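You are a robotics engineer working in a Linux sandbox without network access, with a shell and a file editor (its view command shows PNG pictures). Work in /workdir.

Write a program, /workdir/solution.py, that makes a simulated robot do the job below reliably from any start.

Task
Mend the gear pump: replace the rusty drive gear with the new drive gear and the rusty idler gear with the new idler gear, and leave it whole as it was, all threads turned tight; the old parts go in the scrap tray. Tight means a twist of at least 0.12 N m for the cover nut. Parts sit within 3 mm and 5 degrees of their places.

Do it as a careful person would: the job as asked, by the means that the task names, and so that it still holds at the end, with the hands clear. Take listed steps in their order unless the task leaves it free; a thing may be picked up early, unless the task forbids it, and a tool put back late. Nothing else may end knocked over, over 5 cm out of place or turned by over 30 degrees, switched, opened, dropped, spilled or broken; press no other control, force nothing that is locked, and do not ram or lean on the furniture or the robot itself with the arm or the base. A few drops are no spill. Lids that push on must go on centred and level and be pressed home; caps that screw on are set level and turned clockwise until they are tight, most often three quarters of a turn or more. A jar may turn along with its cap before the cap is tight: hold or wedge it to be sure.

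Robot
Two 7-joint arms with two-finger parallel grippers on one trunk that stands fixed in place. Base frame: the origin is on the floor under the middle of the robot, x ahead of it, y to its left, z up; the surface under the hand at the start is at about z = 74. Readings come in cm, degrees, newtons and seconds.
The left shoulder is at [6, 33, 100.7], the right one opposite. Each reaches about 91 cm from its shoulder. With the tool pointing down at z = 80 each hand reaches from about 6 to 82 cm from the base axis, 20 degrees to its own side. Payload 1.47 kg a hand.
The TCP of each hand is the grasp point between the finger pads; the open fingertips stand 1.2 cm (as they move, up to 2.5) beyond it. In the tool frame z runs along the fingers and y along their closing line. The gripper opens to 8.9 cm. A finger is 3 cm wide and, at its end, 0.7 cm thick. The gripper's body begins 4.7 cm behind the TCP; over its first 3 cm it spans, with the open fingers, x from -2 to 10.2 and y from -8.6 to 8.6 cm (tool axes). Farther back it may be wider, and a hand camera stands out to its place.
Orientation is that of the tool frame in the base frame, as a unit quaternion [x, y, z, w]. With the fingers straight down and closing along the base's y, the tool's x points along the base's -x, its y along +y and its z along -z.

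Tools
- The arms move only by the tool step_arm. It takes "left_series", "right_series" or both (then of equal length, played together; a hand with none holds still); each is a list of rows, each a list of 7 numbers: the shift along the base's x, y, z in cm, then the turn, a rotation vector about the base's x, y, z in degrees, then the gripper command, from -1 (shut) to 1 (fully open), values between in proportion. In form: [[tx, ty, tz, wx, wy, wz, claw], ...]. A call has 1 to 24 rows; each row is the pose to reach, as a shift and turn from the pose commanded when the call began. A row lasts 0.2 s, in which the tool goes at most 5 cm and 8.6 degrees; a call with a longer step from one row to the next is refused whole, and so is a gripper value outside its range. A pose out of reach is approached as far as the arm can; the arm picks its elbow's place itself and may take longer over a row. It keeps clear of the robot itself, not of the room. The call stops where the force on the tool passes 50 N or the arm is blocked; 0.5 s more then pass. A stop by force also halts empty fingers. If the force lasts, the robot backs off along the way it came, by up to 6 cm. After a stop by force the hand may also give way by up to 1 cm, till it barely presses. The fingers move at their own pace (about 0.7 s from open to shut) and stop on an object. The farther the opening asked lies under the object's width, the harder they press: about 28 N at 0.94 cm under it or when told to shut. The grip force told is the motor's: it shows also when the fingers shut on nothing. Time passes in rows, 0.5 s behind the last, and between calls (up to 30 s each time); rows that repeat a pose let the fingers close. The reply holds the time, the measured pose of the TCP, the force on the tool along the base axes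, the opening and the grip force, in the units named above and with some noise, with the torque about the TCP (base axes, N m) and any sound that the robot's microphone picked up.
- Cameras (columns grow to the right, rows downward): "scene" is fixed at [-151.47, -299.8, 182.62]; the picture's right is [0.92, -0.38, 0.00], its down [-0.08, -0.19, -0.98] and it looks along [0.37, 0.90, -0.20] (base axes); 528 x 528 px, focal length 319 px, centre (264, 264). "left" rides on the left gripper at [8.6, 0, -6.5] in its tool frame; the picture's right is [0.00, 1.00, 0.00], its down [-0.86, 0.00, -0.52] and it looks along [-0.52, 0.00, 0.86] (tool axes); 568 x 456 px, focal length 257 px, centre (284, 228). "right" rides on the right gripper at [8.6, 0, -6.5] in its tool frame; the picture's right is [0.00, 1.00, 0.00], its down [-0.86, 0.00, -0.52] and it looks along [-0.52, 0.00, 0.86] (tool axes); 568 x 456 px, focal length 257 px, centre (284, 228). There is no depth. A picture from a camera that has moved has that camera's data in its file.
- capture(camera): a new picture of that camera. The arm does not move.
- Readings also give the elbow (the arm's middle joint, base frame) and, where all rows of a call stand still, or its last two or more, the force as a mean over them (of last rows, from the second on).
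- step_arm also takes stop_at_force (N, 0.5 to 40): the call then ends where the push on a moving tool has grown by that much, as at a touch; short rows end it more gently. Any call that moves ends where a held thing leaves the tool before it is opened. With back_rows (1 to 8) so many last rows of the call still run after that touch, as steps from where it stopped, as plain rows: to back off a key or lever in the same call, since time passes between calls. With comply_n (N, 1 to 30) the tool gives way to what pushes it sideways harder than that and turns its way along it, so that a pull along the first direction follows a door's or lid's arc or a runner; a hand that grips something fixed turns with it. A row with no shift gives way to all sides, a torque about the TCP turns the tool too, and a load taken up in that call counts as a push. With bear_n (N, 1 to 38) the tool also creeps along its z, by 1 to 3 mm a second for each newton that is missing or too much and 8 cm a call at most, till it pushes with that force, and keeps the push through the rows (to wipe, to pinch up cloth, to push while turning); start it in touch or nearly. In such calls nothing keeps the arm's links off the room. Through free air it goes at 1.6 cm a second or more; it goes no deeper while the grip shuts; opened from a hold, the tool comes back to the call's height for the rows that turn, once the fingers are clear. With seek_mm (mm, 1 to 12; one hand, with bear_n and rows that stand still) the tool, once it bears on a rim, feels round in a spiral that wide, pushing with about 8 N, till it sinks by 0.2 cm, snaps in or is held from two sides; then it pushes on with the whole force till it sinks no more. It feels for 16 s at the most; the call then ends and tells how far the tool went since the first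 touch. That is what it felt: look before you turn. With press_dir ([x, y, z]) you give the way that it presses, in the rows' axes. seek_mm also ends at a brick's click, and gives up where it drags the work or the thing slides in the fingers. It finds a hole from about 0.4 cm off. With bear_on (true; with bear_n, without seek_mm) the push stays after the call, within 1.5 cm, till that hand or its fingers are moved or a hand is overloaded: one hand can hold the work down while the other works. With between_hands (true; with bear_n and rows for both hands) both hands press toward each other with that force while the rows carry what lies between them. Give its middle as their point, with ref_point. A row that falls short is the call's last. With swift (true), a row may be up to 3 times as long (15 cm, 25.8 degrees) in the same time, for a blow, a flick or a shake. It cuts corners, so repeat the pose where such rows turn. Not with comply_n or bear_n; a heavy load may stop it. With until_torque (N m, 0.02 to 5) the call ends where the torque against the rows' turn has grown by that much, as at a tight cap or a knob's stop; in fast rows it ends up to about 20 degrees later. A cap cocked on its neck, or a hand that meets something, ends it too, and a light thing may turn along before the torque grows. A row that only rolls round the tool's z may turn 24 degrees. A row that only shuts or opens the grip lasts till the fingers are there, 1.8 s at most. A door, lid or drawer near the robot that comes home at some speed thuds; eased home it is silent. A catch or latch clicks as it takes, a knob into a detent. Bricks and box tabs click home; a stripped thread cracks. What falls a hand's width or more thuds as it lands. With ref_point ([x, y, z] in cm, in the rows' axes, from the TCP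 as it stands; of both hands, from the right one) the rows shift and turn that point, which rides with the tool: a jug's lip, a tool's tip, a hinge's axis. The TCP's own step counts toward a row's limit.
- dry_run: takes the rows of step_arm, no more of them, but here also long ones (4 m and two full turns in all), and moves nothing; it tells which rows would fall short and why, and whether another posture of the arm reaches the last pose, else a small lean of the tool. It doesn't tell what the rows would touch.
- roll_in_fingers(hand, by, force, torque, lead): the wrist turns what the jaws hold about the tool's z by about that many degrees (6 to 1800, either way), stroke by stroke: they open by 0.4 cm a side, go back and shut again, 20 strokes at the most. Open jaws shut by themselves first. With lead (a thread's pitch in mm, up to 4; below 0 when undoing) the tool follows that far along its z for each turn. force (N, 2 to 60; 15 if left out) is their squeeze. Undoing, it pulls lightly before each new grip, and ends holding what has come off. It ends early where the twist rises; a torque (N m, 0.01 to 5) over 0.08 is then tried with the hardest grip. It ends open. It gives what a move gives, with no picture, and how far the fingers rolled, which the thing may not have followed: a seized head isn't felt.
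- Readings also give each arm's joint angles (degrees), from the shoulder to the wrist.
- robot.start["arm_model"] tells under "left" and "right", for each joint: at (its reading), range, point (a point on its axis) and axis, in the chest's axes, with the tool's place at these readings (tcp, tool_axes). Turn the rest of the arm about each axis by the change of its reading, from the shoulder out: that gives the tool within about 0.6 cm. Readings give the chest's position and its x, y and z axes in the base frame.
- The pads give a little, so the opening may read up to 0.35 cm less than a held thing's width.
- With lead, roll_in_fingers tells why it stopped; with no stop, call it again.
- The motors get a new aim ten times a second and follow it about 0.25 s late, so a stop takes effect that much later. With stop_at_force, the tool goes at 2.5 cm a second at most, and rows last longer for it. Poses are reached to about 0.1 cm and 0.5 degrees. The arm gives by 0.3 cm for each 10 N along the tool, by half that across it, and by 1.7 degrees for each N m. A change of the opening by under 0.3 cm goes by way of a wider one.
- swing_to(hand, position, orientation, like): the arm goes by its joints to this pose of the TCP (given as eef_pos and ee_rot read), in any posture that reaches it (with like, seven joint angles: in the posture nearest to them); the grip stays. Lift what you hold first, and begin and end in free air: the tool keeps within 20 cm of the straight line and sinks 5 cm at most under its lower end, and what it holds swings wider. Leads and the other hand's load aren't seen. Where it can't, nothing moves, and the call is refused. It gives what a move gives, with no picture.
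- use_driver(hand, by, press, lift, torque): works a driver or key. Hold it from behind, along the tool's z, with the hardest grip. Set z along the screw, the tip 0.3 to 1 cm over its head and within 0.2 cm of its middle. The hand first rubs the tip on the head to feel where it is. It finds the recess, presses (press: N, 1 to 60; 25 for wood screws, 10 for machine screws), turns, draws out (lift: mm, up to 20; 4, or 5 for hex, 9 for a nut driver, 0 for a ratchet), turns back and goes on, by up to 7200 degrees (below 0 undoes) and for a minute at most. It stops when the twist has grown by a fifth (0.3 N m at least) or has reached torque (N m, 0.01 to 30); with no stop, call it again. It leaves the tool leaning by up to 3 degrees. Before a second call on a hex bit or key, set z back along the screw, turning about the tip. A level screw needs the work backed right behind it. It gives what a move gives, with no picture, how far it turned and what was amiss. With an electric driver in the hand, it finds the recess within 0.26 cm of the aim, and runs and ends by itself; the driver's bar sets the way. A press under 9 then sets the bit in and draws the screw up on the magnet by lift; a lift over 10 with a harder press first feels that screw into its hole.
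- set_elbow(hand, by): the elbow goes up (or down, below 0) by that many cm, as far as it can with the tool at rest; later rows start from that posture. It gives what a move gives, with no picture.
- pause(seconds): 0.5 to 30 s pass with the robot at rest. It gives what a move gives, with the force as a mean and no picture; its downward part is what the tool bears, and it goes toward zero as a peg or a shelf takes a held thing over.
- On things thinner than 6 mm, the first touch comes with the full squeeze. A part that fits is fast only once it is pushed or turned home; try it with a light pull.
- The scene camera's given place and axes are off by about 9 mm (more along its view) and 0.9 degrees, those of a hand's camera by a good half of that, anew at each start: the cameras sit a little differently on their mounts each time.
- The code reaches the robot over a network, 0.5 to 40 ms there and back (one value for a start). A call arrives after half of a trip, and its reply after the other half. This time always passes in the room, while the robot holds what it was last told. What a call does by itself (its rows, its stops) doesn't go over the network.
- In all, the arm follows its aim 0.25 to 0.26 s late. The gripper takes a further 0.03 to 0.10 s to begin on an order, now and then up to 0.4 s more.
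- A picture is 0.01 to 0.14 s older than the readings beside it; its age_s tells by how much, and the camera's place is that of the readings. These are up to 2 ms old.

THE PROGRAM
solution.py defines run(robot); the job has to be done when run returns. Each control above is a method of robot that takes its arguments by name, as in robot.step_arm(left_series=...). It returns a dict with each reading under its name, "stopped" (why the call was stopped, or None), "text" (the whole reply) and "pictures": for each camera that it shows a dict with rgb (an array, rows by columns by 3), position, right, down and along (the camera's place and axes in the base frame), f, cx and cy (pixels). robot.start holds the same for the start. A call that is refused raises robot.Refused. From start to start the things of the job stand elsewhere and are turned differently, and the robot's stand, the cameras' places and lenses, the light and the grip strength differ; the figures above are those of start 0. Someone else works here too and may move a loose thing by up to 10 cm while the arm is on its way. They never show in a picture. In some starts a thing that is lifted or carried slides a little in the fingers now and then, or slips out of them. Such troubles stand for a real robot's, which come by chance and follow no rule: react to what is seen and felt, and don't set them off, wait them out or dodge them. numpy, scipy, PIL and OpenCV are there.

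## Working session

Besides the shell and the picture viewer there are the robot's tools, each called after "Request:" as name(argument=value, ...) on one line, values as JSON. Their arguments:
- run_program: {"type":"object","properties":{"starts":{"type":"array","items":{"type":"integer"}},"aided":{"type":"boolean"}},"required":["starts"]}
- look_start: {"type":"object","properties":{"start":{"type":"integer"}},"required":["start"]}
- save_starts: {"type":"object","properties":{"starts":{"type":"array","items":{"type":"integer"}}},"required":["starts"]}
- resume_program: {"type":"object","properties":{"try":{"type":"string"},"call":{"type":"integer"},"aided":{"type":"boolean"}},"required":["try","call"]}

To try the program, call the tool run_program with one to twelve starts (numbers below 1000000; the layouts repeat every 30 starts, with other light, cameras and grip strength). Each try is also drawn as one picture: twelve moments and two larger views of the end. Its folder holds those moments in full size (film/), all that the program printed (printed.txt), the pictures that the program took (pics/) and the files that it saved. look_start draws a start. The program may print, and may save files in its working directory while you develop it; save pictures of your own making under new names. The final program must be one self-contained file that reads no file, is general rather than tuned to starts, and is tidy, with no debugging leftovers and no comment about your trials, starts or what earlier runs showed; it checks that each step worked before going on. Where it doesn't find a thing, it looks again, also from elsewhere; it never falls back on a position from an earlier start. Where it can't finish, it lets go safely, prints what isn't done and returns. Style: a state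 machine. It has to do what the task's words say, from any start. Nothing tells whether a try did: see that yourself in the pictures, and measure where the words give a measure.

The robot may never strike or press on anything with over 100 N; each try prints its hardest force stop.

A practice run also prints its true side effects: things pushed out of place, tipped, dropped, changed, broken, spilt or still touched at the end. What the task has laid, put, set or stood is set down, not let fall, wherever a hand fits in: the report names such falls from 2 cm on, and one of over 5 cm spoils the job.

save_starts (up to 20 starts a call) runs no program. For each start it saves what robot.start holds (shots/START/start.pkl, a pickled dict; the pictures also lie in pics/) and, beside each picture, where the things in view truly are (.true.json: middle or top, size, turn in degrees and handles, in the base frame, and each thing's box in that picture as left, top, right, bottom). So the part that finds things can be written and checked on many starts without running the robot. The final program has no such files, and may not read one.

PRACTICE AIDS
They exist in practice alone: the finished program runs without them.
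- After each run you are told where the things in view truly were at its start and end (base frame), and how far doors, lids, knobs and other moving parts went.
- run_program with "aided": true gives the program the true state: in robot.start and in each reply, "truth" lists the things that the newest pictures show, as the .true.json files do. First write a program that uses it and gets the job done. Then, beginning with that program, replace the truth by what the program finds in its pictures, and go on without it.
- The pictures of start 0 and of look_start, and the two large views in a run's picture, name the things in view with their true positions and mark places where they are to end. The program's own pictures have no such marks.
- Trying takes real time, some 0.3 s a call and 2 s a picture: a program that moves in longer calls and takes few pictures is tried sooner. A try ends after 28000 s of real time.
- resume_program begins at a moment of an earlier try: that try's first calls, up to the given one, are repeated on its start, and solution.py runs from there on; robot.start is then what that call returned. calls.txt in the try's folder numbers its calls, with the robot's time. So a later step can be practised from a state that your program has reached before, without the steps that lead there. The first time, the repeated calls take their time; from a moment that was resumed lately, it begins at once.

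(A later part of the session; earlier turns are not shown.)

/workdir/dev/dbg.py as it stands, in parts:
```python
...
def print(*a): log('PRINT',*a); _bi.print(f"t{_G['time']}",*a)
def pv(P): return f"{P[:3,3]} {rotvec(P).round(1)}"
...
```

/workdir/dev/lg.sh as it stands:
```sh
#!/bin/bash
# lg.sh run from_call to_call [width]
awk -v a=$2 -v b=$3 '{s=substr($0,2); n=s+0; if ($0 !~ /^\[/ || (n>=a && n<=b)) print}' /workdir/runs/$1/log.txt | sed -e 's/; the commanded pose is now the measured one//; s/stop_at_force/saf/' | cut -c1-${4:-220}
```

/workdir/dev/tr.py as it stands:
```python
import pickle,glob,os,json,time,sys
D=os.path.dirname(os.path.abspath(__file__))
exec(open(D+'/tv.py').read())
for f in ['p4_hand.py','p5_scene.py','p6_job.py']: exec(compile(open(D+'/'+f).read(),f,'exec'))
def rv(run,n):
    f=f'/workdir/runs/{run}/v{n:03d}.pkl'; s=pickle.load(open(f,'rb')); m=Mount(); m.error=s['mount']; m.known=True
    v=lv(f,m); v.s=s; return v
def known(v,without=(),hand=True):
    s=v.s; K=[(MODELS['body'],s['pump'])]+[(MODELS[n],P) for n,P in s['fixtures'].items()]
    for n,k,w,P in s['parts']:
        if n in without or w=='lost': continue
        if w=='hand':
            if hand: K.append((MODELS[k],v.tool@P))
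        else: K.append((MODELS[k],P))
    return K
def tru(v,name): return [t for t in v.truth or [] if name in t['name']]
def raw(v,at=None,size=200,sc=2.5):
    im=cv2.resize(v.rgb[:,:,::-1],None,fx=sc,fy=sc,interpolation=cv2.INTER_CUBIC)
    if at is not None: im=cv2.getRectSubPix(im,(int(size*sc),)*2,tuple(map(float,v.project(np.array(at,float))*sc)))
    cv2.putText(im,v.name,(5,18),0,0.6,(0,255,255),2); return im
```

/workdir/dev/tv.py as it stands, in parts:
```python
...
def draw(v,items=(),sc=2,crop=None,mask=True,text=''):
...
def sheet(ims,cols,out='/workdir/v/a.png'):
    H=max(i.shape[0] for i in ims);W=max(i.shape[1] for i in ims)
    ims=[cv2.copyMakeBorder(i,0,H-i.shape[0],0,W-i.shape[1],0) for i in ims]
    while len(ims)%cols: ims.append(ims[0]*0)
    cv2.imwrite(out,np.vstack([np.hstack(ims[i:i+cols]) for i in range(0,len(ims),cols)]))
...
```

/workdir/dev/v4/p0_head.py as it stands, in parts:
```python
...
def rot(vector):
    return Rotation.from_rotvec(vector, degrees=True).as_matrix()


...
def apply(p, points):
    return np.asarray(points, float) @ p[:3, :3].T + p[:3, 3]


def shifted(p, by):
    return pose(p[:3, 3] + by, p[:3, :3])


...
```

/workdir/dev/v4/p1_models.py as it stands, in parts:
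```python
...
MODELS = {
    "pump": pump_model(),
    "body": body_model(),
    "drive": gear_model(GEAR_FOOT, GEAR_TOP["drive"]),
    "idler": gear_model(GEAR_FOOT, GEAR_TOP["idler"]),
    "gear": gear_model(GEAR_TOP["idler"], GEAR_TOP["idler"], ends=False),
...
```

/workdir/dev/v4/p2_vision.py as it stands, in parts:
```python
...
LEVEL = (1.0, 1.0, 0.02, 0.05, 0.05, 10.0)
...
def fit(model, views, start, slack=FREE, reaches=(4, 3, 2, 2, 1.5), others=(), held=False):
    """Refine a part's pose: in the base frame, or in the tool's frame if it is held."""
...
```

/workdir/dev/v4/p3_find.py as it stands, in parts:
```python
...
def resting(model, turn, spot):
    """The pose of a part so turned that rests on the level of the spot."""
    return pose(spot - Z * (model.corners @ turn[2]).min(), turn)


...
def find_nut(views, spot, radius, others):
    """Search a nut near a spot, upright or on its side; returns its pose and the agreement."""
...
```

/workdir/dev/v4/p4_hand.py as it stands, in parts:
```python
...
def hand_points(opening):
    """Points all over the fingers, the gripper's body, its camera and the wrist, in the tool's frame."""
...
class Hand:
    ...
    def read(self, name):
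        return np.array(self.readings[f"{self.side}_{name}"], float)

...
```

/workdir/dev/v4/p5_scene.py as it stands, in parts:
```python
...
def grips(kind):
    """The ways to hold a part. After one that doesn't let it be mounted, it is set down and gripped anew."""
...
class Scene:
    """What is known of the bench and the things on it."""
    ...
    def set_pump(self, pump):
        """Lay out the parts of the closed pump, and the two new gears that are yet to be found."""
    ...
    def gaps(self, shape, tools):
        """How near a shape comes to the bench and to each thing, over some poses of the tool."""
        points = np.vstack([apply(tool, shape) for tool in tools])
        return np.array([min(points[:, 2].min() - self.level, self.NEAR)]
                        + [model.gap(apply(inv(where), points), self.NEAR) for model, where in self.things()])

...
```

```bash
cd /workdir/runs; for s in 9 13 16 14 7; do echo "=== $s"; grep -E "INJECT|PRINT|GRIP|PLACE|TRAY" 018_start$s/log.txt | awk '/INJECT/{f=1} f' | grep -vE "GRIP.*mounts True lean in part 0 .* 0.0 gaps" | cut -c1-170 | awk '!/INJECT/' | tail -$([ $s = 13 ] && echo 48 || echo 16); done
```

```text
=== 9
[291 t 509.7 r 729] PRINT In scrap: the rusty drive gear slipped out of the fingers
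[346 t 585.3 r 827]   GRIP left width 4.0 mounts False lean in part 120 twist,lean 102.0 13.0 gaps 0.67
[350 t 590.0 r 832] PRINT In pick_up: the fingers met something on their way down
[353 t 592.7 r 835]   GRIP left width 4.0 mounts False lean in part 120 twist,lean 102.0 13.0 gaps 0.62
[357 t 597.1 r 840] PRINT In pick_up: the fingers met something on their way down
[360 t 599.6 r 842]   GRIP left width 4.0 mounts False lean in part 120 twist,lean 102.0 13.0 gaps 0.67
[364 t 604.2 r 847] PRINT In pick_up: the fingers met something on their way down
[367 t 606.9 r 850]   GRIP left width 4.0 mounts False lean in part 120 twist,lean 102.0 13.0 gaps 0.64
[371 t 611.2 r 855] PRINT In pick_up: the fingers met something on their way down
[374 t 613.7 r 858]   GRIP left width 4.0 mounts False lean in part 120 twist,lean 102.0 13.0 gaps 0.63
[378 t 618.4 r 863] PRINT In pick_up: the fingers met something on their way down
[381 t 620.9 r 866]   GRIP left width 4.0 mounts False lean in part 120 twist,lean 102.0 13.0 gaps 0.64
[385 t 625.6 r 871] PRINT In pick_up: the fingers met something on their way down
[390 t 634.7 r 879]   GRIP right width 4.0 mounts False lean in part 120 twist,lean 38.0 13.0 gaps 0.63
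[394 t 639.4 r 884] PRINT In pick_up: the fingers met something on their way down
[397 t 643.7 r 888] PRINT Not done: rusty drive gear to the tray; rusty idler gear to the tray; new drive gear to the pump; new idler gear to the pump; wear plate to the 
=== 13
[129 t 265.5 r 433] PRINT In set_aside: the cover nut slipped out of the fingers
[165 t 301.7 r 490] PRINT In set_aside: the cover nut slipped out of the fingers
[195 t 328.1 r 522] PRINT In pick_up: the cover nut is not where it was
[233 t 362.7 r 570]   PLACE [51.5 32.  74.2] tilt 0 twist,lean 1.0 0.0 cam 0.0
[247 t 387.6 r 611]   PLACE [41.  32.  74.2] tilt 0 twist,lean 62.0 0.0 cam -0.0
[260 t 412.5 r 645] PRINT In set_aside: the wear plate slipped out of the fingers
[279 t 436.1 r 671]   GRIP right width 5.6 mounts True lean in part 0 twist,lean 100.0 8.0 gaps 0.41
[289 t 446.7 r 691]   PLACE [29.  -2.5 74.2] tilt 0 twist,lean 67.0 0.0 cam 0.0
[290 t 452.0 r 704] PRINT In set_aside: the wear plate did not come to rest where it should
[299 t 462.1 r 729]   PLACE [36.5 17.  74.2] tilt 0 twist,lean -58.0 8.0 cam -0.1
[314 t 491.9 r 768] PRINT In scrap: the rusty drive gear slipped out of the fingers
[342 t 536.7 r 836]   GRIP left width 1.4 mounts False lean in part 90 twist,lean 112.0 16.0 gaps 0.1
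[346 t 541.0 r 842] PRINT In pick_up: the fingers met something on their way down
[349 t 543.6 r 845]   GRIP left width 1.4 mounts False lean in part 90 twist,lean 112.0 16.0 gaps 0.1
[353 t 548.2 r 850] PRINT In pick_up: the fingers met something on their way down
[356 t 550.7 r 854]   GRIP left width 1.4 mounts False lean in part 90 twist,lean 112.0 16.0 gaps 0.1
[358 t 551.7 r 856] PRINT In pick_up: the rusty drive gear is not where it was
[385 t 585.6 r 898]   GRIP left width 1.4 mounts False lean in part 90 twist,lean -67.0 3.0 gaps 0.1
[395 t 597.6 r 916]   PLACE [ 34.96 -19.56  76.53] tilt 90 twist,lean 30.0 0.0 cam 0.0
[395 t 597.6 r 916]   TRAY moved False [ 34.99 -22.32  74.12] [ 0.   0.  -0.1] TRUE [35.0, -22.5, 75.7] y-90.0 t0
[401 t 608.7 r 930]   TRAY moved False [ 34.98 -22.3   74.11] [ 0.   0.  -0.1] TRUE [35.0, -22.5, 75.7] y-90.0 t0
[410 t 624.0 r 948] PRINT In scrap: the rusty idler gear slipped out of the fingers
[546 t 831.0 r1233] PRINT In hunt: the rusty idler gear is not to be seen
[698 t1060.1 r1580] PRINT In pick_up: the new drive gear is not where it was
[727 t1109.5 r1658]   GRIP right width 1.4 mounts True lean in part 45 twist,lean 68.0 46.0 gaps 0.46
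[738 t1125.9 r1683] PRINT In mount: the new drive gear slipped out of the fingers
[768 t1183.0 r1761]   GRIP left width 4.0 mounts False lean in part 90 twist,lean 39.0 24.0 gaps 0.71
[778 t1195.1 r1776]   PLACE [62.  38.  76.2] tilt 90 twist,lean 85.0 0.0 cam 0.0
[796 t1220.4 r1803]   GRIP left width 1.4 mounts True lean in part 30 twist,lean -91.0 61.0 gaps 0.15
[808 t1235.7 r1828]   PLACE [45.99  5.36 79.7 ] tilt 0 twist,lean -55.0 30.0 cam -0.5
[818 t1250.2 r1849] PRINT In pick_up: the new idler gear is not where it was
[845 t1278.0 r1888]   GRIP left width 1.4 mounts True lean in part 45 twist,lean -104.0 45.0 gaps 0.39
[856 t1292.0 r1909] PRINT In mount: the new idler gear slipped out of the fingers
[872 t1309.2 r1935]   GRIP left width 1.4 mounts True lean in part 45 twist,lean 105.0 40.0 gaps 0.39
[883 t1324.0 r1953] PRINT In mount: the new idler gear slipped out of the fingers
[929 t1365.0 r2021]   GRIP right width 1.4 mounts True lean in part 45 twist,lean -123.0 22.0 gaps 0.39
[935 t1372.7 r2031] PRINT In pick_up: the fingers shut to 0.0 cm on the new idler gear, not to 1.4
[954 t1377.4 r2043]   GRIP right width 1.4 mounts True lean in part 45 twist,lean -113.0 21.0 gaps 0.39
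[979 t1380.4 r2060]   GRIP right width 1.4 mounts True lean in part 45 twist,lean -112.0 21.0 gaps 0.39
[992 t1394.7 r2084]   PLACE [45.99  1.76 79.7 ] tilt 0 twist,lean -54.0 45.0 cam -0.7
[1016 t1454.9 r2165] PRINT In mount: the wear plate slipped out of the fingers
[1041 t1490.8 r2219]   PLACE [45.99  3.56 80.7 ] tilt 0 twist,lean -54.0 0.0 cam -0.0
[1059 t1517.3 r2263]   PLACE [45.99  3.56 81.5 ] tilt 0 twist,lean -54.0 0.0 cam -0.0
[1078 t1542.3 r2316]   PLACE [46.    9.36 83.1 ] tilt 0 twist,lean -59.0 0.0 cam -0.0
[1125 t1644.8 r2494]   PLACE [45.99 -2.24 83.1 ] tilt 0 twist,lean -19.0 0.0 cam 0.0
[1161 t1729.4 r2653] PRINT Not done: rusty idler gear to the tray.
=== 16
[250 t 437.8 r 636] PRINT In pick_up: the rusty idler gear is not where it was
[266 t 461.2 r 669]   GRIP left width 4.0 mounts False lean in part 105 twist,lean 145.0 22.0 gaps 0.59
[276 t 473.0 r 686]   PLACE [ 34.97 -18.12  76.48] tilt 90 twist,lean 90.0 15.0 cam -0.3
[276 t 473.0 r 686]   TRAY moved False [ 34.93 -22.57  74.07] [ 0.  -0.  -0.4] TRUE [35.0, -22.7, 75.7] y-91.0 t0
[282 t 483.9 r 697]   TRAY moved False [ 34.88 -22.53  74.07] [ 0.  -0.  -0.3] TRUE [34.9, -22.5, 75.7] y-90.0 t0
[294 t 497.7 r 715]   PLACE [45.99  5.32 79.61] tilt 0 twist,lean 50.0 0.0 cam 0.0
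[311 t 521.0 r 742] PRINT In mount: the new idler gear slipped out of the fingers
[324 t 531.6 r 775] PRINT In hunt: no hand has a clear way there
[373 t 610.0 r 909] PRINT In pick_up: no hand has a clear way there
[373 t 610.0 r 909] PRINT In pick_up: no hand has a clear way there
[373 t 610.0 r 910] PRINT In pick_up: no hand has a clear way there
[373 t 610.0 r 910] PRINT In pick_up: no hand has a clear way there
[373 t 610.0 r 911] PRINT In pick_up: no hand has a clear way there
[373 t 610.0 r 912] PRINT In pick_up: no hand has a clear way there
[373 t 610.0 r 912] PRINT In pick_up: no hand has a clear way there
[375 t 641.6 r 942] PRINT Not done: new idler gear to the pump; wear plate to the pump; pump cover to the pump; cover nut to the pump; cover nut to the pump.
=== 14
[288 t 507.5 r 734]   GRIP left width 1.4 mounts True lean in part 30 twist,lean -7.0 30.0 gaps 0.58
[298 t 519.4 r 749]   PLACE [50.99 10.35 79.58] tilt 0 twist,lean 12.0 30.0 cam 0.5
[317 t 544.7 r 783]   PLACE [50.99  6.75 79.58] tilt 0 twist,lean -45.0 0.0 cam 0.0
[336 t 570.5 r 818]   PLACE [50.99  8.55 80.58] tilt 0 twist,lean -61.0 0.0 cam 0.0
[354 t 595.0 r 855]   PLACE [50.99  8.55 81.38] tilt 0 twist,lean -62.0 0.0 cam 0.0
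[372 t 617.4 r 889]   PLACE [50.99 14.35 82.98] tilt 0 twist,lean -37.0 0.0 cam 0.0
[420 t 715.9 r1042] PRINT In mount: the cover nut slipped out of the fingers
[444 t 740.1 r1071] PRINT In mount: the cover nut slipped out of the fingers
[457 t 750.7 r1085] PRINT In pick_up: no hand has a clear way there
[458 t 753.0 r1086] PRINT In pick_up: no hand has a clear way there
[458 t 753.0 r1086] PRINT In pick_up: no hand has a clear way there
[458 t 753.0 r1086] PRINT In pick_up: no hand has a clear way there
[458 t 753.0 r1086] PRINT In pick_up: no hand has a clear way there
[458 t 753.0 r1087] PRINT In pick_up: no hand has a clear way there
[458 t 753.0 r1087] PRINT In pick_up: no hand has a clear way there
[460 t 756.7 r1091] PRINT Not done: cover nut to the pump.
=== 7
[164 t 332.1 r 525] PRINT In set_aside: the wear plate slipped out of the fingers
[181 t 360.9 r 566]   GRIP left width 5.6 mounts True lean in part 0 twist,lean 125.0 12.0 gaps 0.75
[190 t 373.6 r 583] PRINT In set_aside: the wear plate slipped out of the fingers
[204 t 384.9 r 600] PRINT In pick_up: no hand has a clear way there
[204 t 384.9 r 600] PRINT In pick_up: no hand has a clear way there
[204 t 384.9 r 600] PRINT In pick_up: no hand has a clear way there
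[204 t 384.9 r 600] PRINT In pick_up: no hand has a clear way there
[204 t 384.9 r 600] PRINT In pick_up: no hand has a clear way there
[204 t 384.9 r 600] PRINT In pick_up: no hand has a clear way there
[204 t 384.9 r 600] PRINT In pick_up: no hand has a clear way there
[207 t 391.4 r 606] PRINT Not done: wear plate to the bench; rusty drive gear to the tray; rusty idler gear to the tray; new drive gear to the pump; new idler gear to the
```

```bash
cd /workdir/dev; ./lg.sh 018_start13 342 358 250 | grep -v dry; ./lg.sh 018_start13 929 936 250| grep -v dry; grep LOOK ../runs/018_start7/log.txt | tail -2;  grep LOOK ../runs/018_start14/log.txt | tail -2; grep -E "^\[34[0-3].*LOOK [0-9]" ../runs/018_start9/log.txt;  grep -E "^\[34[6-8].*LOOK [0-9]" ../runs/018_start9/log.txt
```

```text
[342 t 536.7 r 836]    step_ l n5  [57.95 -9.12 83.41] F [0.4, -0.1, -0.6] T [-0.01, -0.05, 0.0] op 8.87 0.0 j [63, 40, -28, 92, 17, 37, 104] 
[342 t 536.7 r 836]   GRIP left width 1.4 mounts False lean in part 90 twist,lean 112.0 16.0 gaps 0.1
[344 t 537.7 r 838]   LOOK 56 left aim-tool [-0.32  0.12 -0.21 -0.02  0.3   0.01]
[344 t 537.7 r 839]   REFIT rusty drive gear  score 0.47 change [-0.04 -0.05 -0.  ] [ 0. -0.  0.] mid [59.09 -5.82 76.16] y162.9 t90.1 TRUE [59.1, -5.8, 76.1] y161.0 t90 0.1s
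[345 t 538.7 r 839]    step_ l n1  [57.91 -9.19 82.4 ] F [0.6, 0.0, 0.1] T [0.03, 0.0, 0.0] op 2.98 0.0 j [63, 41, -27, 92, 18, 36, 104] 
[346 t 541.0 r 842]    step_ l n10 {'saf': 6} [57.88 -9.11 79.71] F [-0.1, -0.1, 1.3] T [0.0, -0.02, 0.02] op 2.98 0.0 j [62, 44, -26, 93, 19, 32, 103] stopped in row 9 (left hand): FORCE; lies on the row's line, as far along as the tool got
[346 t 541.0 r 842] PRINT In pick_up: the fingers met something on their way down
[346 t 541.0 r 842] STATE recover rusty drive gear rss 330
[347 t 542.1 r 843]    step_ l n2  [57.83 -9.1  86.69] F [0.2, -0.6, 0.3] T [0.0, 0.05, 0.01] op 2.98 0.0 j [64, 37, -29, 92, 16, 40, 105] 
[347 t 542.1 r 843] STATE pick_up rusty drive gear rss 330
[349 t 543.6 r 845]    step_ l n1  [57.79 -9.31 83.23] F [0.5, 0.4, -0.5] T [0.01, 0.0, 0.0] op 8.86 0.0 j [63, 40, -27, 92, 17, 37, 104] 
[349 t 543.6 r 845]   GRIP left width 1.4 mounts False lean in part 90 twist,lean 112.0 16.0 gaps 0.1
[351 t 544.6 r 847]   LOOK 57 left aim-tool [-0.14  0.33 -0.05 -0.07  0.15  0.21]
[351 t 544.6 r 847]   REFIT rusty drive gear  score 0.48 change [ 0.04  0.   -0.  ] [ 0.  -0.  -0.1] mid [59.14 -5.82 76.15] y162.8 t90.1 TRUE [59.1, -5.8, 76.1] y159.0 t90 0.1s
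[352 t 546.0 r 848]    step_ l n1  [57.83 -9.24 82.18] F [-0.2, -0.7, -0.2] T [0.0, -0.01, -0.01] op 2.93 0.0 j [62, 42, -27, 92, 17, 36, 104] 
[353 t 548.2 r 850]    step_ l n10 {'saf': 6} [57.94 -9.13 79.71] F [-0.4, -0.3, -0.2] T [0.01, -0.02, 0.03] op 2.93 0.0 j [62, 44, -26, 93, 18, 32, 104] stopped in row 8 (left hand): FORCE; lies on the row's line, as far along as the tool got
[353 t 548.2 r 850] PRINT In pick_up: the fingers met something on their way down
[353 t 548.2 r 850] STATE recover rusty drive gear rss 330
[354 t 549.2 r 851]    step_ l n2  [57.75 -9.08 86.79] F [0.2, 0.1, -0.1] T [0.03, 0.03, 0.01] op 2.93 0.0 j [64, 37, -28, 91, 15, 41, 105] 
[354 t 549.2 r 851] STATE pick_up rusty drive gear rss 330
[356 t 550.7 r 854]    step_ l n1  [57.77 -9.14 83.26] F [0.6, -0.3, -0.1] T [0.01, 0.01, 0.01] op 8.89 0.1 j [63, 40, -27, 93, 16, 36, 104] 
[356 t 550.7 r 854]   GRIP left width 1.4 mounts False lean in part 90 twist,lean 112.0 16.0 gaps 0.1
[358 t 551.7 r 856]   LOOK 58 left aim-tool [-0.09  0.17 -0.08 -0.11  0.23 -0.11]
[358 t 551.7 r 856]   REFIT rusty drive gear  score 0.16 change [0.69 0.29 0.  ] [ 4.5 14.3  0.1] mid [59.83 -5.53 76.16] y162.9 t90.1 TRUE [56.5, -5.0, 76.1] y163.0 t90 0.1s
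[358 t 551.7 r 856] PRINT In pick_up: the rusty drive gear is not where it was
[358 t 551.7 r 856] STATE recover rusty drive gear rss 330
[929 t1365.0 r2021]    set_e r n0 {'by': 15} [22.45 21.28 84.94] F [0.5, -0.3, -0.5] T [0.01, 0.01, 0.0] op 8.9 0.0 j [-84, -31, 162, 97, -14, 60, 136] 
[929 t1365.0 r2021]   GRIP right width 1.4 mounts True lean in part 45 twist,lean -123.0 22.0 gaps 0.39
[931 t1366.0 r2023]   LOOK 171 right aim-tool [-0.02  0.15 -0.25  0.14  0.04 -0.13]
[931 t1366.0 r2024]   REFIT new idler gear  score 0.42 change [-0.11  0.02 -0.  ] [-0.   0.   0.4] mid [25.   19.16 76.27] y178.2 t65.2 TRUE [25.1, 19.1, 76.0] y-124.0 t65 0.1s
[932 t1367.5 r2025]    step_ r n1  [22.35 21.28 83.97] F [-0.8, -0.4, 0.8] T [0.05, 0.01, 0.04] op 2.82 0.1 j [-84, -32, 162, 97, -13, 58, 136] 
[933 t1370.0 r2028]    step_ r n10 {'saf': 6} [22.32 21.29 80.02] F [-0.1, -0.2, 0.6] T [-0.01, 0.01, -0.01] op 2.82 0.1 j [-76, -38, 151, 99, -5, 53, 132] 
[934 t1371.3 r2029]    step_ r n2  [22.31 21.3  80.07] F [-0.16, 0.17, 0.4] T [0.0, -0.01, 0.01] op 0.0 22.2 j [-76, -38, 151, 99, -5, 53, 132] 
[935 t1372.7 r2031]    step_ r n2  [22.3  21.3  79.97] F [-0.25, 0.03, 0.51] T [-0.02, 0.03, 0.02] op 2.86 0.1 j [-76, -38, 151, 99, -5, 53, 132] 
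[935 t1372.7 r2031] PRINT In pick_up: the fingers shut to 0.0 cm on the new idler gear, not to 1.4
[935 t1372.7 r2031] STATE recover new idler gear rss 386
[936 t1373.6 r2032]    step_ r n2  [22.31 21.23 86.94] F [1.1, -0.1, -1.4] T [-0.02, -0.01, 0.0] op 2.86 0.1 j [-74, -32, 150, 96, -7, 61, 131] 
[936 t1373.6 r2032] STATE pick_up new idler gear rss 386
[200 t 380.8 r 592]   LOOK 27 left aim-tool [-0.34  0.24  0.02 -0.15  0.17 -0.2 ]
[204 t 384.9 r 597]   LOOK 28 left aim-tool [-0.2   0.21 -0.01  0.18 -0.2   0.12]
[453 t 747.6 r1079]   LOOK 64 left aim-tool [-0.05  0.13 -0.   -0.06 -0.1  -0.22]
[457 t 750.7 r1083]   LOOK 65 left aim-tool [-0.03  0.11 -0.03 -0.03 -0.3  -0.38]
[342 t 568.1 r 804]   LOOK 53 right aim-tool [-0.06  0.05  0.11 -0.02 -0.04 -0.14]
[348 t 586.3 r 829]   LOOK 54 left aim-tool [-0.02  0.01 -0.01 -0.02  0.19  0.08]
```

```bash
cd /workdir/dev; cat > t65.py <<'E'
exec(open('/workdir/dev/tr.py').read())
ims=[]
for run,n,at in (('018_start7',28,(52.8,16,75)),('018_start7',27,(52.8,16,75)),('018_start14',65,(61.6,21.6,75)),('018_start9',54,(56.2,-14.6,76))):
    v=rv(run,n); ims.append(raw(v,at,330,1.4)); print(run,[(a,w,P[:3,3].round(1)) for a,k,w,P in v.s['parts'] if w in('bench','loose','lost')],{k:P[:2,3].round(1) for k,P in v.s['fixtures'].items()})
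sheet(ims,4)
E
python3 -c "__file__='/workdir/dev/t65.py'; exec(open(__file__).read())"
```

```text
018_start7 [('cover nut', 'bench', array([50.1, 19.9, 74.1])), ('cover nut', 'bench', array([58.9, 26. , 74.1])), ('pump cover', 'bench', array([41. , -1. , 74.1])), ('wear plate', 'lost', array([53. , 15.2, 88.2])), ('new drive gear', 'loose', array([61.2, 13.1, 77.9])), ('new idler gear', 'loose', array([ 54.1, -24.4,  76.1]))] {'tray': array([ 43.7, -27.3]), 'rack': array([ 63. , -27.3]), 'leaflet': array([71.1, -7.1])}
018_start7 [('cover nut', 'bench', array([50.1, 19.9, 74.1])), ('cover nut', 'bench', array([58.9, 26. , 74.1])), ('pump cover', 'bench', array([41. , -1. , 74.1])), ('wear plate', 'lost', array([53. , 15.2, 88.2])), ('new drive gear', 'loose', array([61.2, 13.1, 77.9])), ('new idler gear', 'loose', array([ 54.1, -24.4,  76.1]))] {'tray': array([ 43.7, -27.3]), 'rack': array([ 63. , -27.3]), 'leaflet': array([71.1, -7.1])}
018_start14 [('cover nut', 'lost', array([60.1, 20.8, 87.6]))] {'tray': array([ 39.1, -21.5]), 'rack': array([ 58. , -17.3]), 'leaflet': array([73.3,  4.3])}
018_start9 [('cover nut', 'bench', array([60.5, 26. , 74.1])), ('cover nut', 'bench', array([56. , 35. , 74.1])), ('pump cover', 'bench', array([47. , 17. , 74.1])), ('wear plate', 'bench', array([45.5, 36.5, 74.1])), ('rusty drive gear', 'loose', array([ 55.8, -15.4,  76.6])), ('new drive gear', 'loose', array([ 62.8, -17.8,  78. ])), ('new idler gear', 'loose', array([53.8,  1.3, 78. ]))] {'tray': array([ 49.8, -17.4]), 'rack': array([ 68. , -17.4]), 'leaflet': array([74. ,  7.5])}
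```

View /workdir/v/a.png

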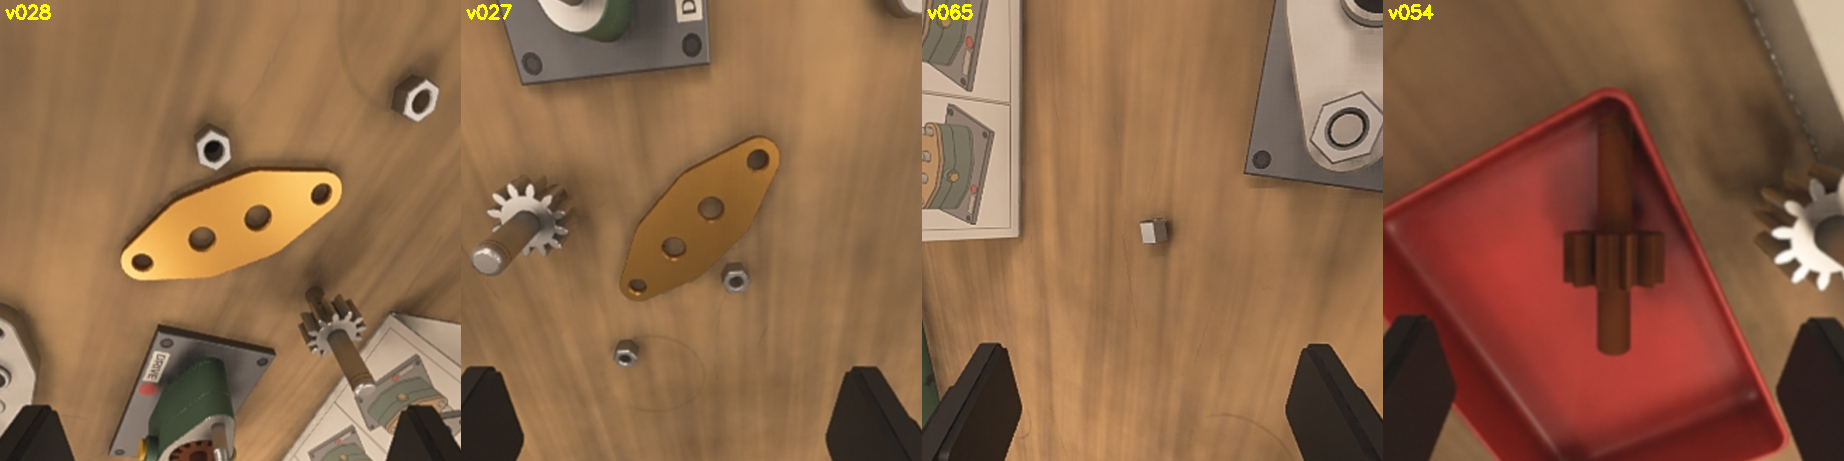

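```bash
cd /workdir/dev; ./lg.sh 018_start14 456 458 250 | head -30; cat fake.py | head -70
```

```text
[457 t 750.7 r1083]   LOOK 65 left aim-tool [-0.03  0.11 -0.03 -0.03 -0.3  -0.38]
[457 t 750.7 r1085]   FIND_NUT [61.4  22.37 74.92] [89.5 11.1 11.1] 0.53 TRUE [51.0, 14.3, 83.7] y-7.0 t0 | [61.6, 21.6, 74.8] y36.0 t90 1.5s
[457 t 750.7 r1085]   EXAMINE [60.12 20.79 74.08] 4.0 True [('cover nut', 'loose')]
[457 t 750.7 r1085] STATE pick_up cover nut rss 332
[457 t 750.7 r1085] PRINT In pick_up: no hand has a clear way there
[457 t 750.7 r1085] STATE recover cover nut rss 332
[458 t 753.0 r1086]    step_ l n1  [53.83 22.08 91.16] F [0.1, 0.2, 0.2] T [0.0, 0.04, -0.03] op 8.89 0.1 j [-6, -6, 20, 146, 5, 9, -78] 
[458 t 753.0 r1086] STATE pick_up cover nut rss 332
[458 t 753.0 r1086] PRINT In pick_up: no hand has a clear way there
[458 t 753.0 r1086] STATE recover cover nut rss 332
[458 t 753.0 r1086] STATE pick_up cover nut rss 332
[458 t 753.0 r1086] PRINT In pick_up: no hand has a clear way there
[458 t 753.0 r1086] STATE recover cover nut rss 332
[458 t 753.0 r1086] STATE pick_up cover nut rss 332
[458 t 753.0 r1086] PRINT In pick_up: no hand has a clear way there
[458 t 753.0 r1086] STATE recover cover nut rss 332
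[458 t 753.0 r1086] STATE pick_up cover nut rss 332
[458 t 753.0 r1086] PRINT In pick_up: no hand has a clear way there
[458 t 753.0 r1086] STATE recover cover nut rss 332
[458 t 753.0 r1086] STATE pick_up cover nut rss 332
[458 t 753.0 r1087] PRINT In pick_up: no hand has a clear way there
[458 t 753.0 r1087] STATE recover cover nut rss 332
[458 t 753.0 r1087] STATE pick_up cover nut rss 332
[458 t 753.0 r1087] PRINT In pick_up: no hand has a clear way there
[458 t 753.0 r1087] STATE finish cover nut rss 332
[458 t 753.0 r1087] STATE recover cover nut rss 332
"""Kinematic stand-in to smoke-test the planner offline (vision replaced by given poses)."""
import sys,pickle,os,time
os.makedirs('/tmp/fk',exist_ok=True); os.chdir('/tmp/fk')
src=open('/workdir/solution.py').read(); exec(compile(src,'/workdir/solution.py','exec'))
LAY=pickle.load(open('/workdir/dev/layouts.pkl','rb'))
class Fake:
    class Refused(Exception): pass
    def __init__(s,n):
        s.start=pickle.load(open(f'/workdir/shots/{n}/start.pkl','rb')); s.t=0
        s.P={h:pose(s.start[h+'_eef_pos'],Rotation.from_quat(s.start[h+'_ee_rot']).as_matrix()) for h in('left','right')}
        s.op={'left':8.9,'right':8.9}; s.turned=0
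    def reply(s,stopped=None,fz=0):
        r={'stopped':stopped,'time':round(s.t,1),'chest position':s.start['chest position']}
        for h,P in s.P.items():
            r.update({h+'_eef_pos':P[:3,3].tolist(),h+'_ee_rot':Rotation.from_matrix(P[:3,:3]).as_quat().tolist(),h+'_opening':s.op[h],h+'_contact_force':[0,0,fz],h+'_wrist_torque':[0,0,0.3],h+'_gripper_force':0,h+'_joint angles':[0]*7})
        return r
    def pause(s,seconds): s.t+=seconds; return s.reply()
    def capture(s,camera): r=s.reply(); pic=dict(s.start['pictures'][camera]); C=s.P[camera]@CAMERA; pic.update(position=C[:3,3],right=C[:3,0],down=C[:3,1],along=C[:3,2]); r['pictures']={camera:pic}; return r
    def swing_to(s,hand,position,orientation,like): s.t+=3.5; s.P[hand]=pose(position,Rotation.from_quat(orientation).as_matrix()); return s.reply()
    def dry_run(s,**k):
        (n,rows),=k.items(); h=n[:-7]; H=getattr(_G['job'],h)
        return 'every row is in reach' if all(H.spare_reach(nudged(s.P[h],np.array(r[:6])))>0 for r in rows) else 'short'
    def step_arm(s,stop_at_force=None,until_torque=None,**k):
        (n,rows),=k.items(); h=n[:-7]; P0=s.P[h]; j=_G['job']; H=getattr(j,h); assert len(rows)<=24; fz=0
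        for r in rows:
            Q=nudged(P0,np.array(r[:6])); d=rotvec(Q@inv(s.P[h])); a=np.linalg.norm(d); s.t+=0.2
            roll=a>1 and abs(unit(d)@Q[:3,2])>0.9995
            if np.linalg.norm((Q-s.P[h])[:3,3])>5 or a>(24 if roll else 8.6): raise s.Refused(f'step {a} {(Q-s.P[h])[:3,3]}')
            if stop_at_force and H.part and Q[2,3]<s.P[h][2,3]:
                p=H.part; W=Q@p.pose
                if j.jobs[0][1]=='pump' and flat_distance(W[:3,3],p.seat[:3,3])<1: g=W[2,3]-p.seat[2,3]-0.95*(p.kind=='nut')
                else: g=apply(W,p.model.corners)[:,2].min()-74-0.4*(j.jobs[0][1]=='tray')
                if g<0: s.P[h]=lifted(Q,-g); s.t+=.5; return s.reply('touch')
            if stop_at_force==4 and H.part and Q[2,3]>s.P[h][2,3]: return s.reply('touch')
            if until_torque and j.part.pose[2,3]-j.part.seat[2,3]<0.02: return s.reply('torque')
            s.P[h]=Q; want=(r[6]+1)/2*8.9
            if want<0.8:
                w={'nut':1.7,'plate':5.6,'cover':5.6}.get(j.part.kind) or (H.grip.width if H.part else 4.0 if s.op[h]>3.9 else 1.4)
                want=w
            if abs(want-s.op[h])>0.1: s.t+=0.3
            s.op[h]=want
        s.t+=.5
        if j.jobs and j.part.kind=='nut' and j.part.where=='stud' and j.part.pose[2,3]-j.part.seat[2,3]<0.85: fz=-4
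        return s.reply(None,fz)
def truth(n):
    T=LAY[n]; c=T['pump cover']['centre']; pump=pose([c[0],c[1],74]); t=T['scrap tray']
    l=T.get('leaflet',{'centre':[c[0]+21,c[1],0],'yaw':-90}); Rz=rot(Z*(l['yaw']+90))
    fx={'tray':pose([*t['centre'][:2],74],rot(Z*(t['yaw']+90))),'rack':shifted(pump,[7,-26,0]),'leaflet':pose(np.r_[l['centre'][:2],74]-Rz[:,0]*19.3/2,Rz@rot(Y*-63))}
    G={}
    for k in GEAR_TOP:
        g=T[f'new {k} gear']; off=(GEAR_TOP[k]-GEAR_FOOT)/2
        az=AZ.get(n,g['yaw']+90) if g['tilt']>5 else g['yaw']
        R=rot(Z*az)@rot(Y*g['tilt'])@rot(Z*15); P=pose(np.array(g['centre'])-R[:,2]*off,R)
        G[k]=resting(MODELS[k],R,np.r_[P[:2,3],74])
    if 'leaflet' not in T: fx['leaflet'][0,3]=max(fx['leaflet'][0,3],*[p[0,3]+3 for p in G.values() if abs(p[1,3]-c[1])<24])
    return pump,fx,G
AZ={}
def one(n,az=None):
    global _LOG; _LOG=open(f'log{n}_{az}.txt','w')
    global find_pump,calibrate,find_fixture,strangers,find_gear,bare_bench,fit,best_fit,search,home_in,looks_rusty
    if az is not None: AZ[n]=az
    pump,fx,G=truth(n)
    find_pump=lambda v,l:[(pump,.7)]; calibrate=lambda v,p:(pump,.7); find_fixture=lambda name,*a:(fx[name],.5)
    strangers=lambda *a:[np.r_[p[:2,3],74] for p in G.values()]
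    def find_gear(v,spot,*a):
        j=_G['job']
        if j.jobs: return j.part.kind,j.part.pose,.6
        k=min(G,key=lambda k:flat_distance(G[k][:3,3],spot)); return k,G[k],.6
    def bare_bench(v,l):
        g=bench_grid(74); b=(g[...,0]>pump[0,3]-26)&(g[...,0]<pump[0,3]+25)&(g[...,1]<pump[1,3]+32)
```

```bash
cd /workdir/dev; cat > t66.py <<'E'
exec(open('/workdir/dev/tr.py').read())
V=[rv('018_start14',n) for n in (63,64,65)]; K=known(V[-1]); m=MODELS['nut']; L=V[0].s['level']
for v in V: print(tru(v,'nut')[-1])
P,s=find_nut(V,np.array([60.12,20.79,L]),4,K); print(pv(P),s,apply(P,[0,0,.75]))
R=[]
for yaw in (36,126):
    S=resting(m,rot(Z*yaw)@rot(X*90),np.array([61.6,21.6,L])); S=shifted(S,np.r_[(np.array([61.6,21.6,0])-apply(S,[0,0,.75]))[:2],0])
    Q,q=fit(m,V,S,LEVEL,others=K); print(yaw,pv(Q),q,apply(Q,[0,0,.75])); R.append(Q)
sheet([draw(v,[(m,p)],6,50,False) for p in [P]+R[:1] for v in V],6)
sc=Scene(); sc.set_pump(V[0].s['pump']); sc.fixtures=V[0].s['fixtures']; sc.level=L
nut=sc.nuts[1]; nut.pose=P; nut.where='loose'
for g in grips('nut'):
    T=P@g.tool
    if T[2,2]<-0.4: print(g.mounts,T[:3,2].round(2),T[:3,1].round(2),sc.gaps(hand_points(g.clear),[T]).round(2))
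E
python3 -c "__file__='/workdir/dev/t66.py'; exec(open(__file__).read())"
```

```text
{'name': 'cover nut', 'centre': [61.6, 21.6, 74.8], 'size': [1.7, 2.0, 1.5], 'yaw': 36.0, 'tilt': 90, 'foot_top_z': [74.0, 75.7]}
{'name': 'cover nut', 'centre': [61.6, 21.6, 74.8], 'size': [1.7, 2.0, 1.5], 'yaw': 36.0, 'tilt': 90, 'foot_top_z': [74.0, 75.7]}
{'name': 'cover nut', 'centre': [61.6, 21.6, 74.8], 'size': [1.7, 2.0, 1.5], 'yaw': 36.0, 'tilt': 90, 'foot_top_z': [74.0, 75.7]}
[61.403 22.368 74.922 89.499 11.132 11.132] 0.5254897217292286 [61.587 21.641 74.922]
36 [61.343 22.364 74.923 89.104 14.878 14.879] 0.5081893807836463 [61.587 21.655 74.923]
126 [61.044 21.012 74.928 44.821 98.127 98.127] 0.17464969115719034 [61.61  21.503 74.928]
True [-0.45  0.78 -0.43] [-0.84 -0.21  0.5 ] [-5.14  2.    2.    2.   -1.12  2.    0.75  2.    2.    2.    2.  ]
True [ 0.03  0.9  -0.43] [-0.84 -0.21 -0.5 ] [-5.14 -0.39  2.    2.    2.    2.    0.75  2.    2.    1.96  2.  ]
True [-0.45  0.78 -0.43] [ 0.84  0.21 -0.5 ] [-1.11  2.    2.    2.   -1.12  2.    0.75  2.    2.    2.    2.  ]
True [ 0.03  0.9  -0.43] [0.84 0.21 0.5 ] [-1.11 -0.39  2.    2.    2.    2.    0.75  2.    2.    1.96  2.  ]
False [-0.87  0.05 -0.48] [-0.48 -0.12  0.87] [-2.45  2.    2.    2.   -3.42  2.    0.63  2.    2.    2.    2.  ]
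False [-0.06  0.25 -0.97] [-0.97 -0.24 -0.  ] [0.02 2.   2.   2.   2.   2.   0.63 2.   2.   2.   2.  ]
False [ 0.75  0.46 -0.48] [-0.48 -0.12 -0.87] [-2.45 -1.27  2.    2.    2.    2.    0.63 -0.59  0.15 -0.63  0.6 ]
False [-0.87  0.05 -0.48] [ 0.48  0.12 -0.87] [-2.45  2.    2.    2.   -3.42  2.    0.63  2.    2.    2.    2.  ]
False [-0.06  0.25 -0.97] [0.97 0.24 0.  ] [0.02 2.   2.   2.   2.   2.   0.63 2.   2.   2.   2.  ]
False [ 0.75  0.46 -0.48] [0.48 0.12 0.87] [-2.45 -1.27  2.    2.    2.    2.    0.63 -0.59 -0.14 -0.63  0.6 ]
```

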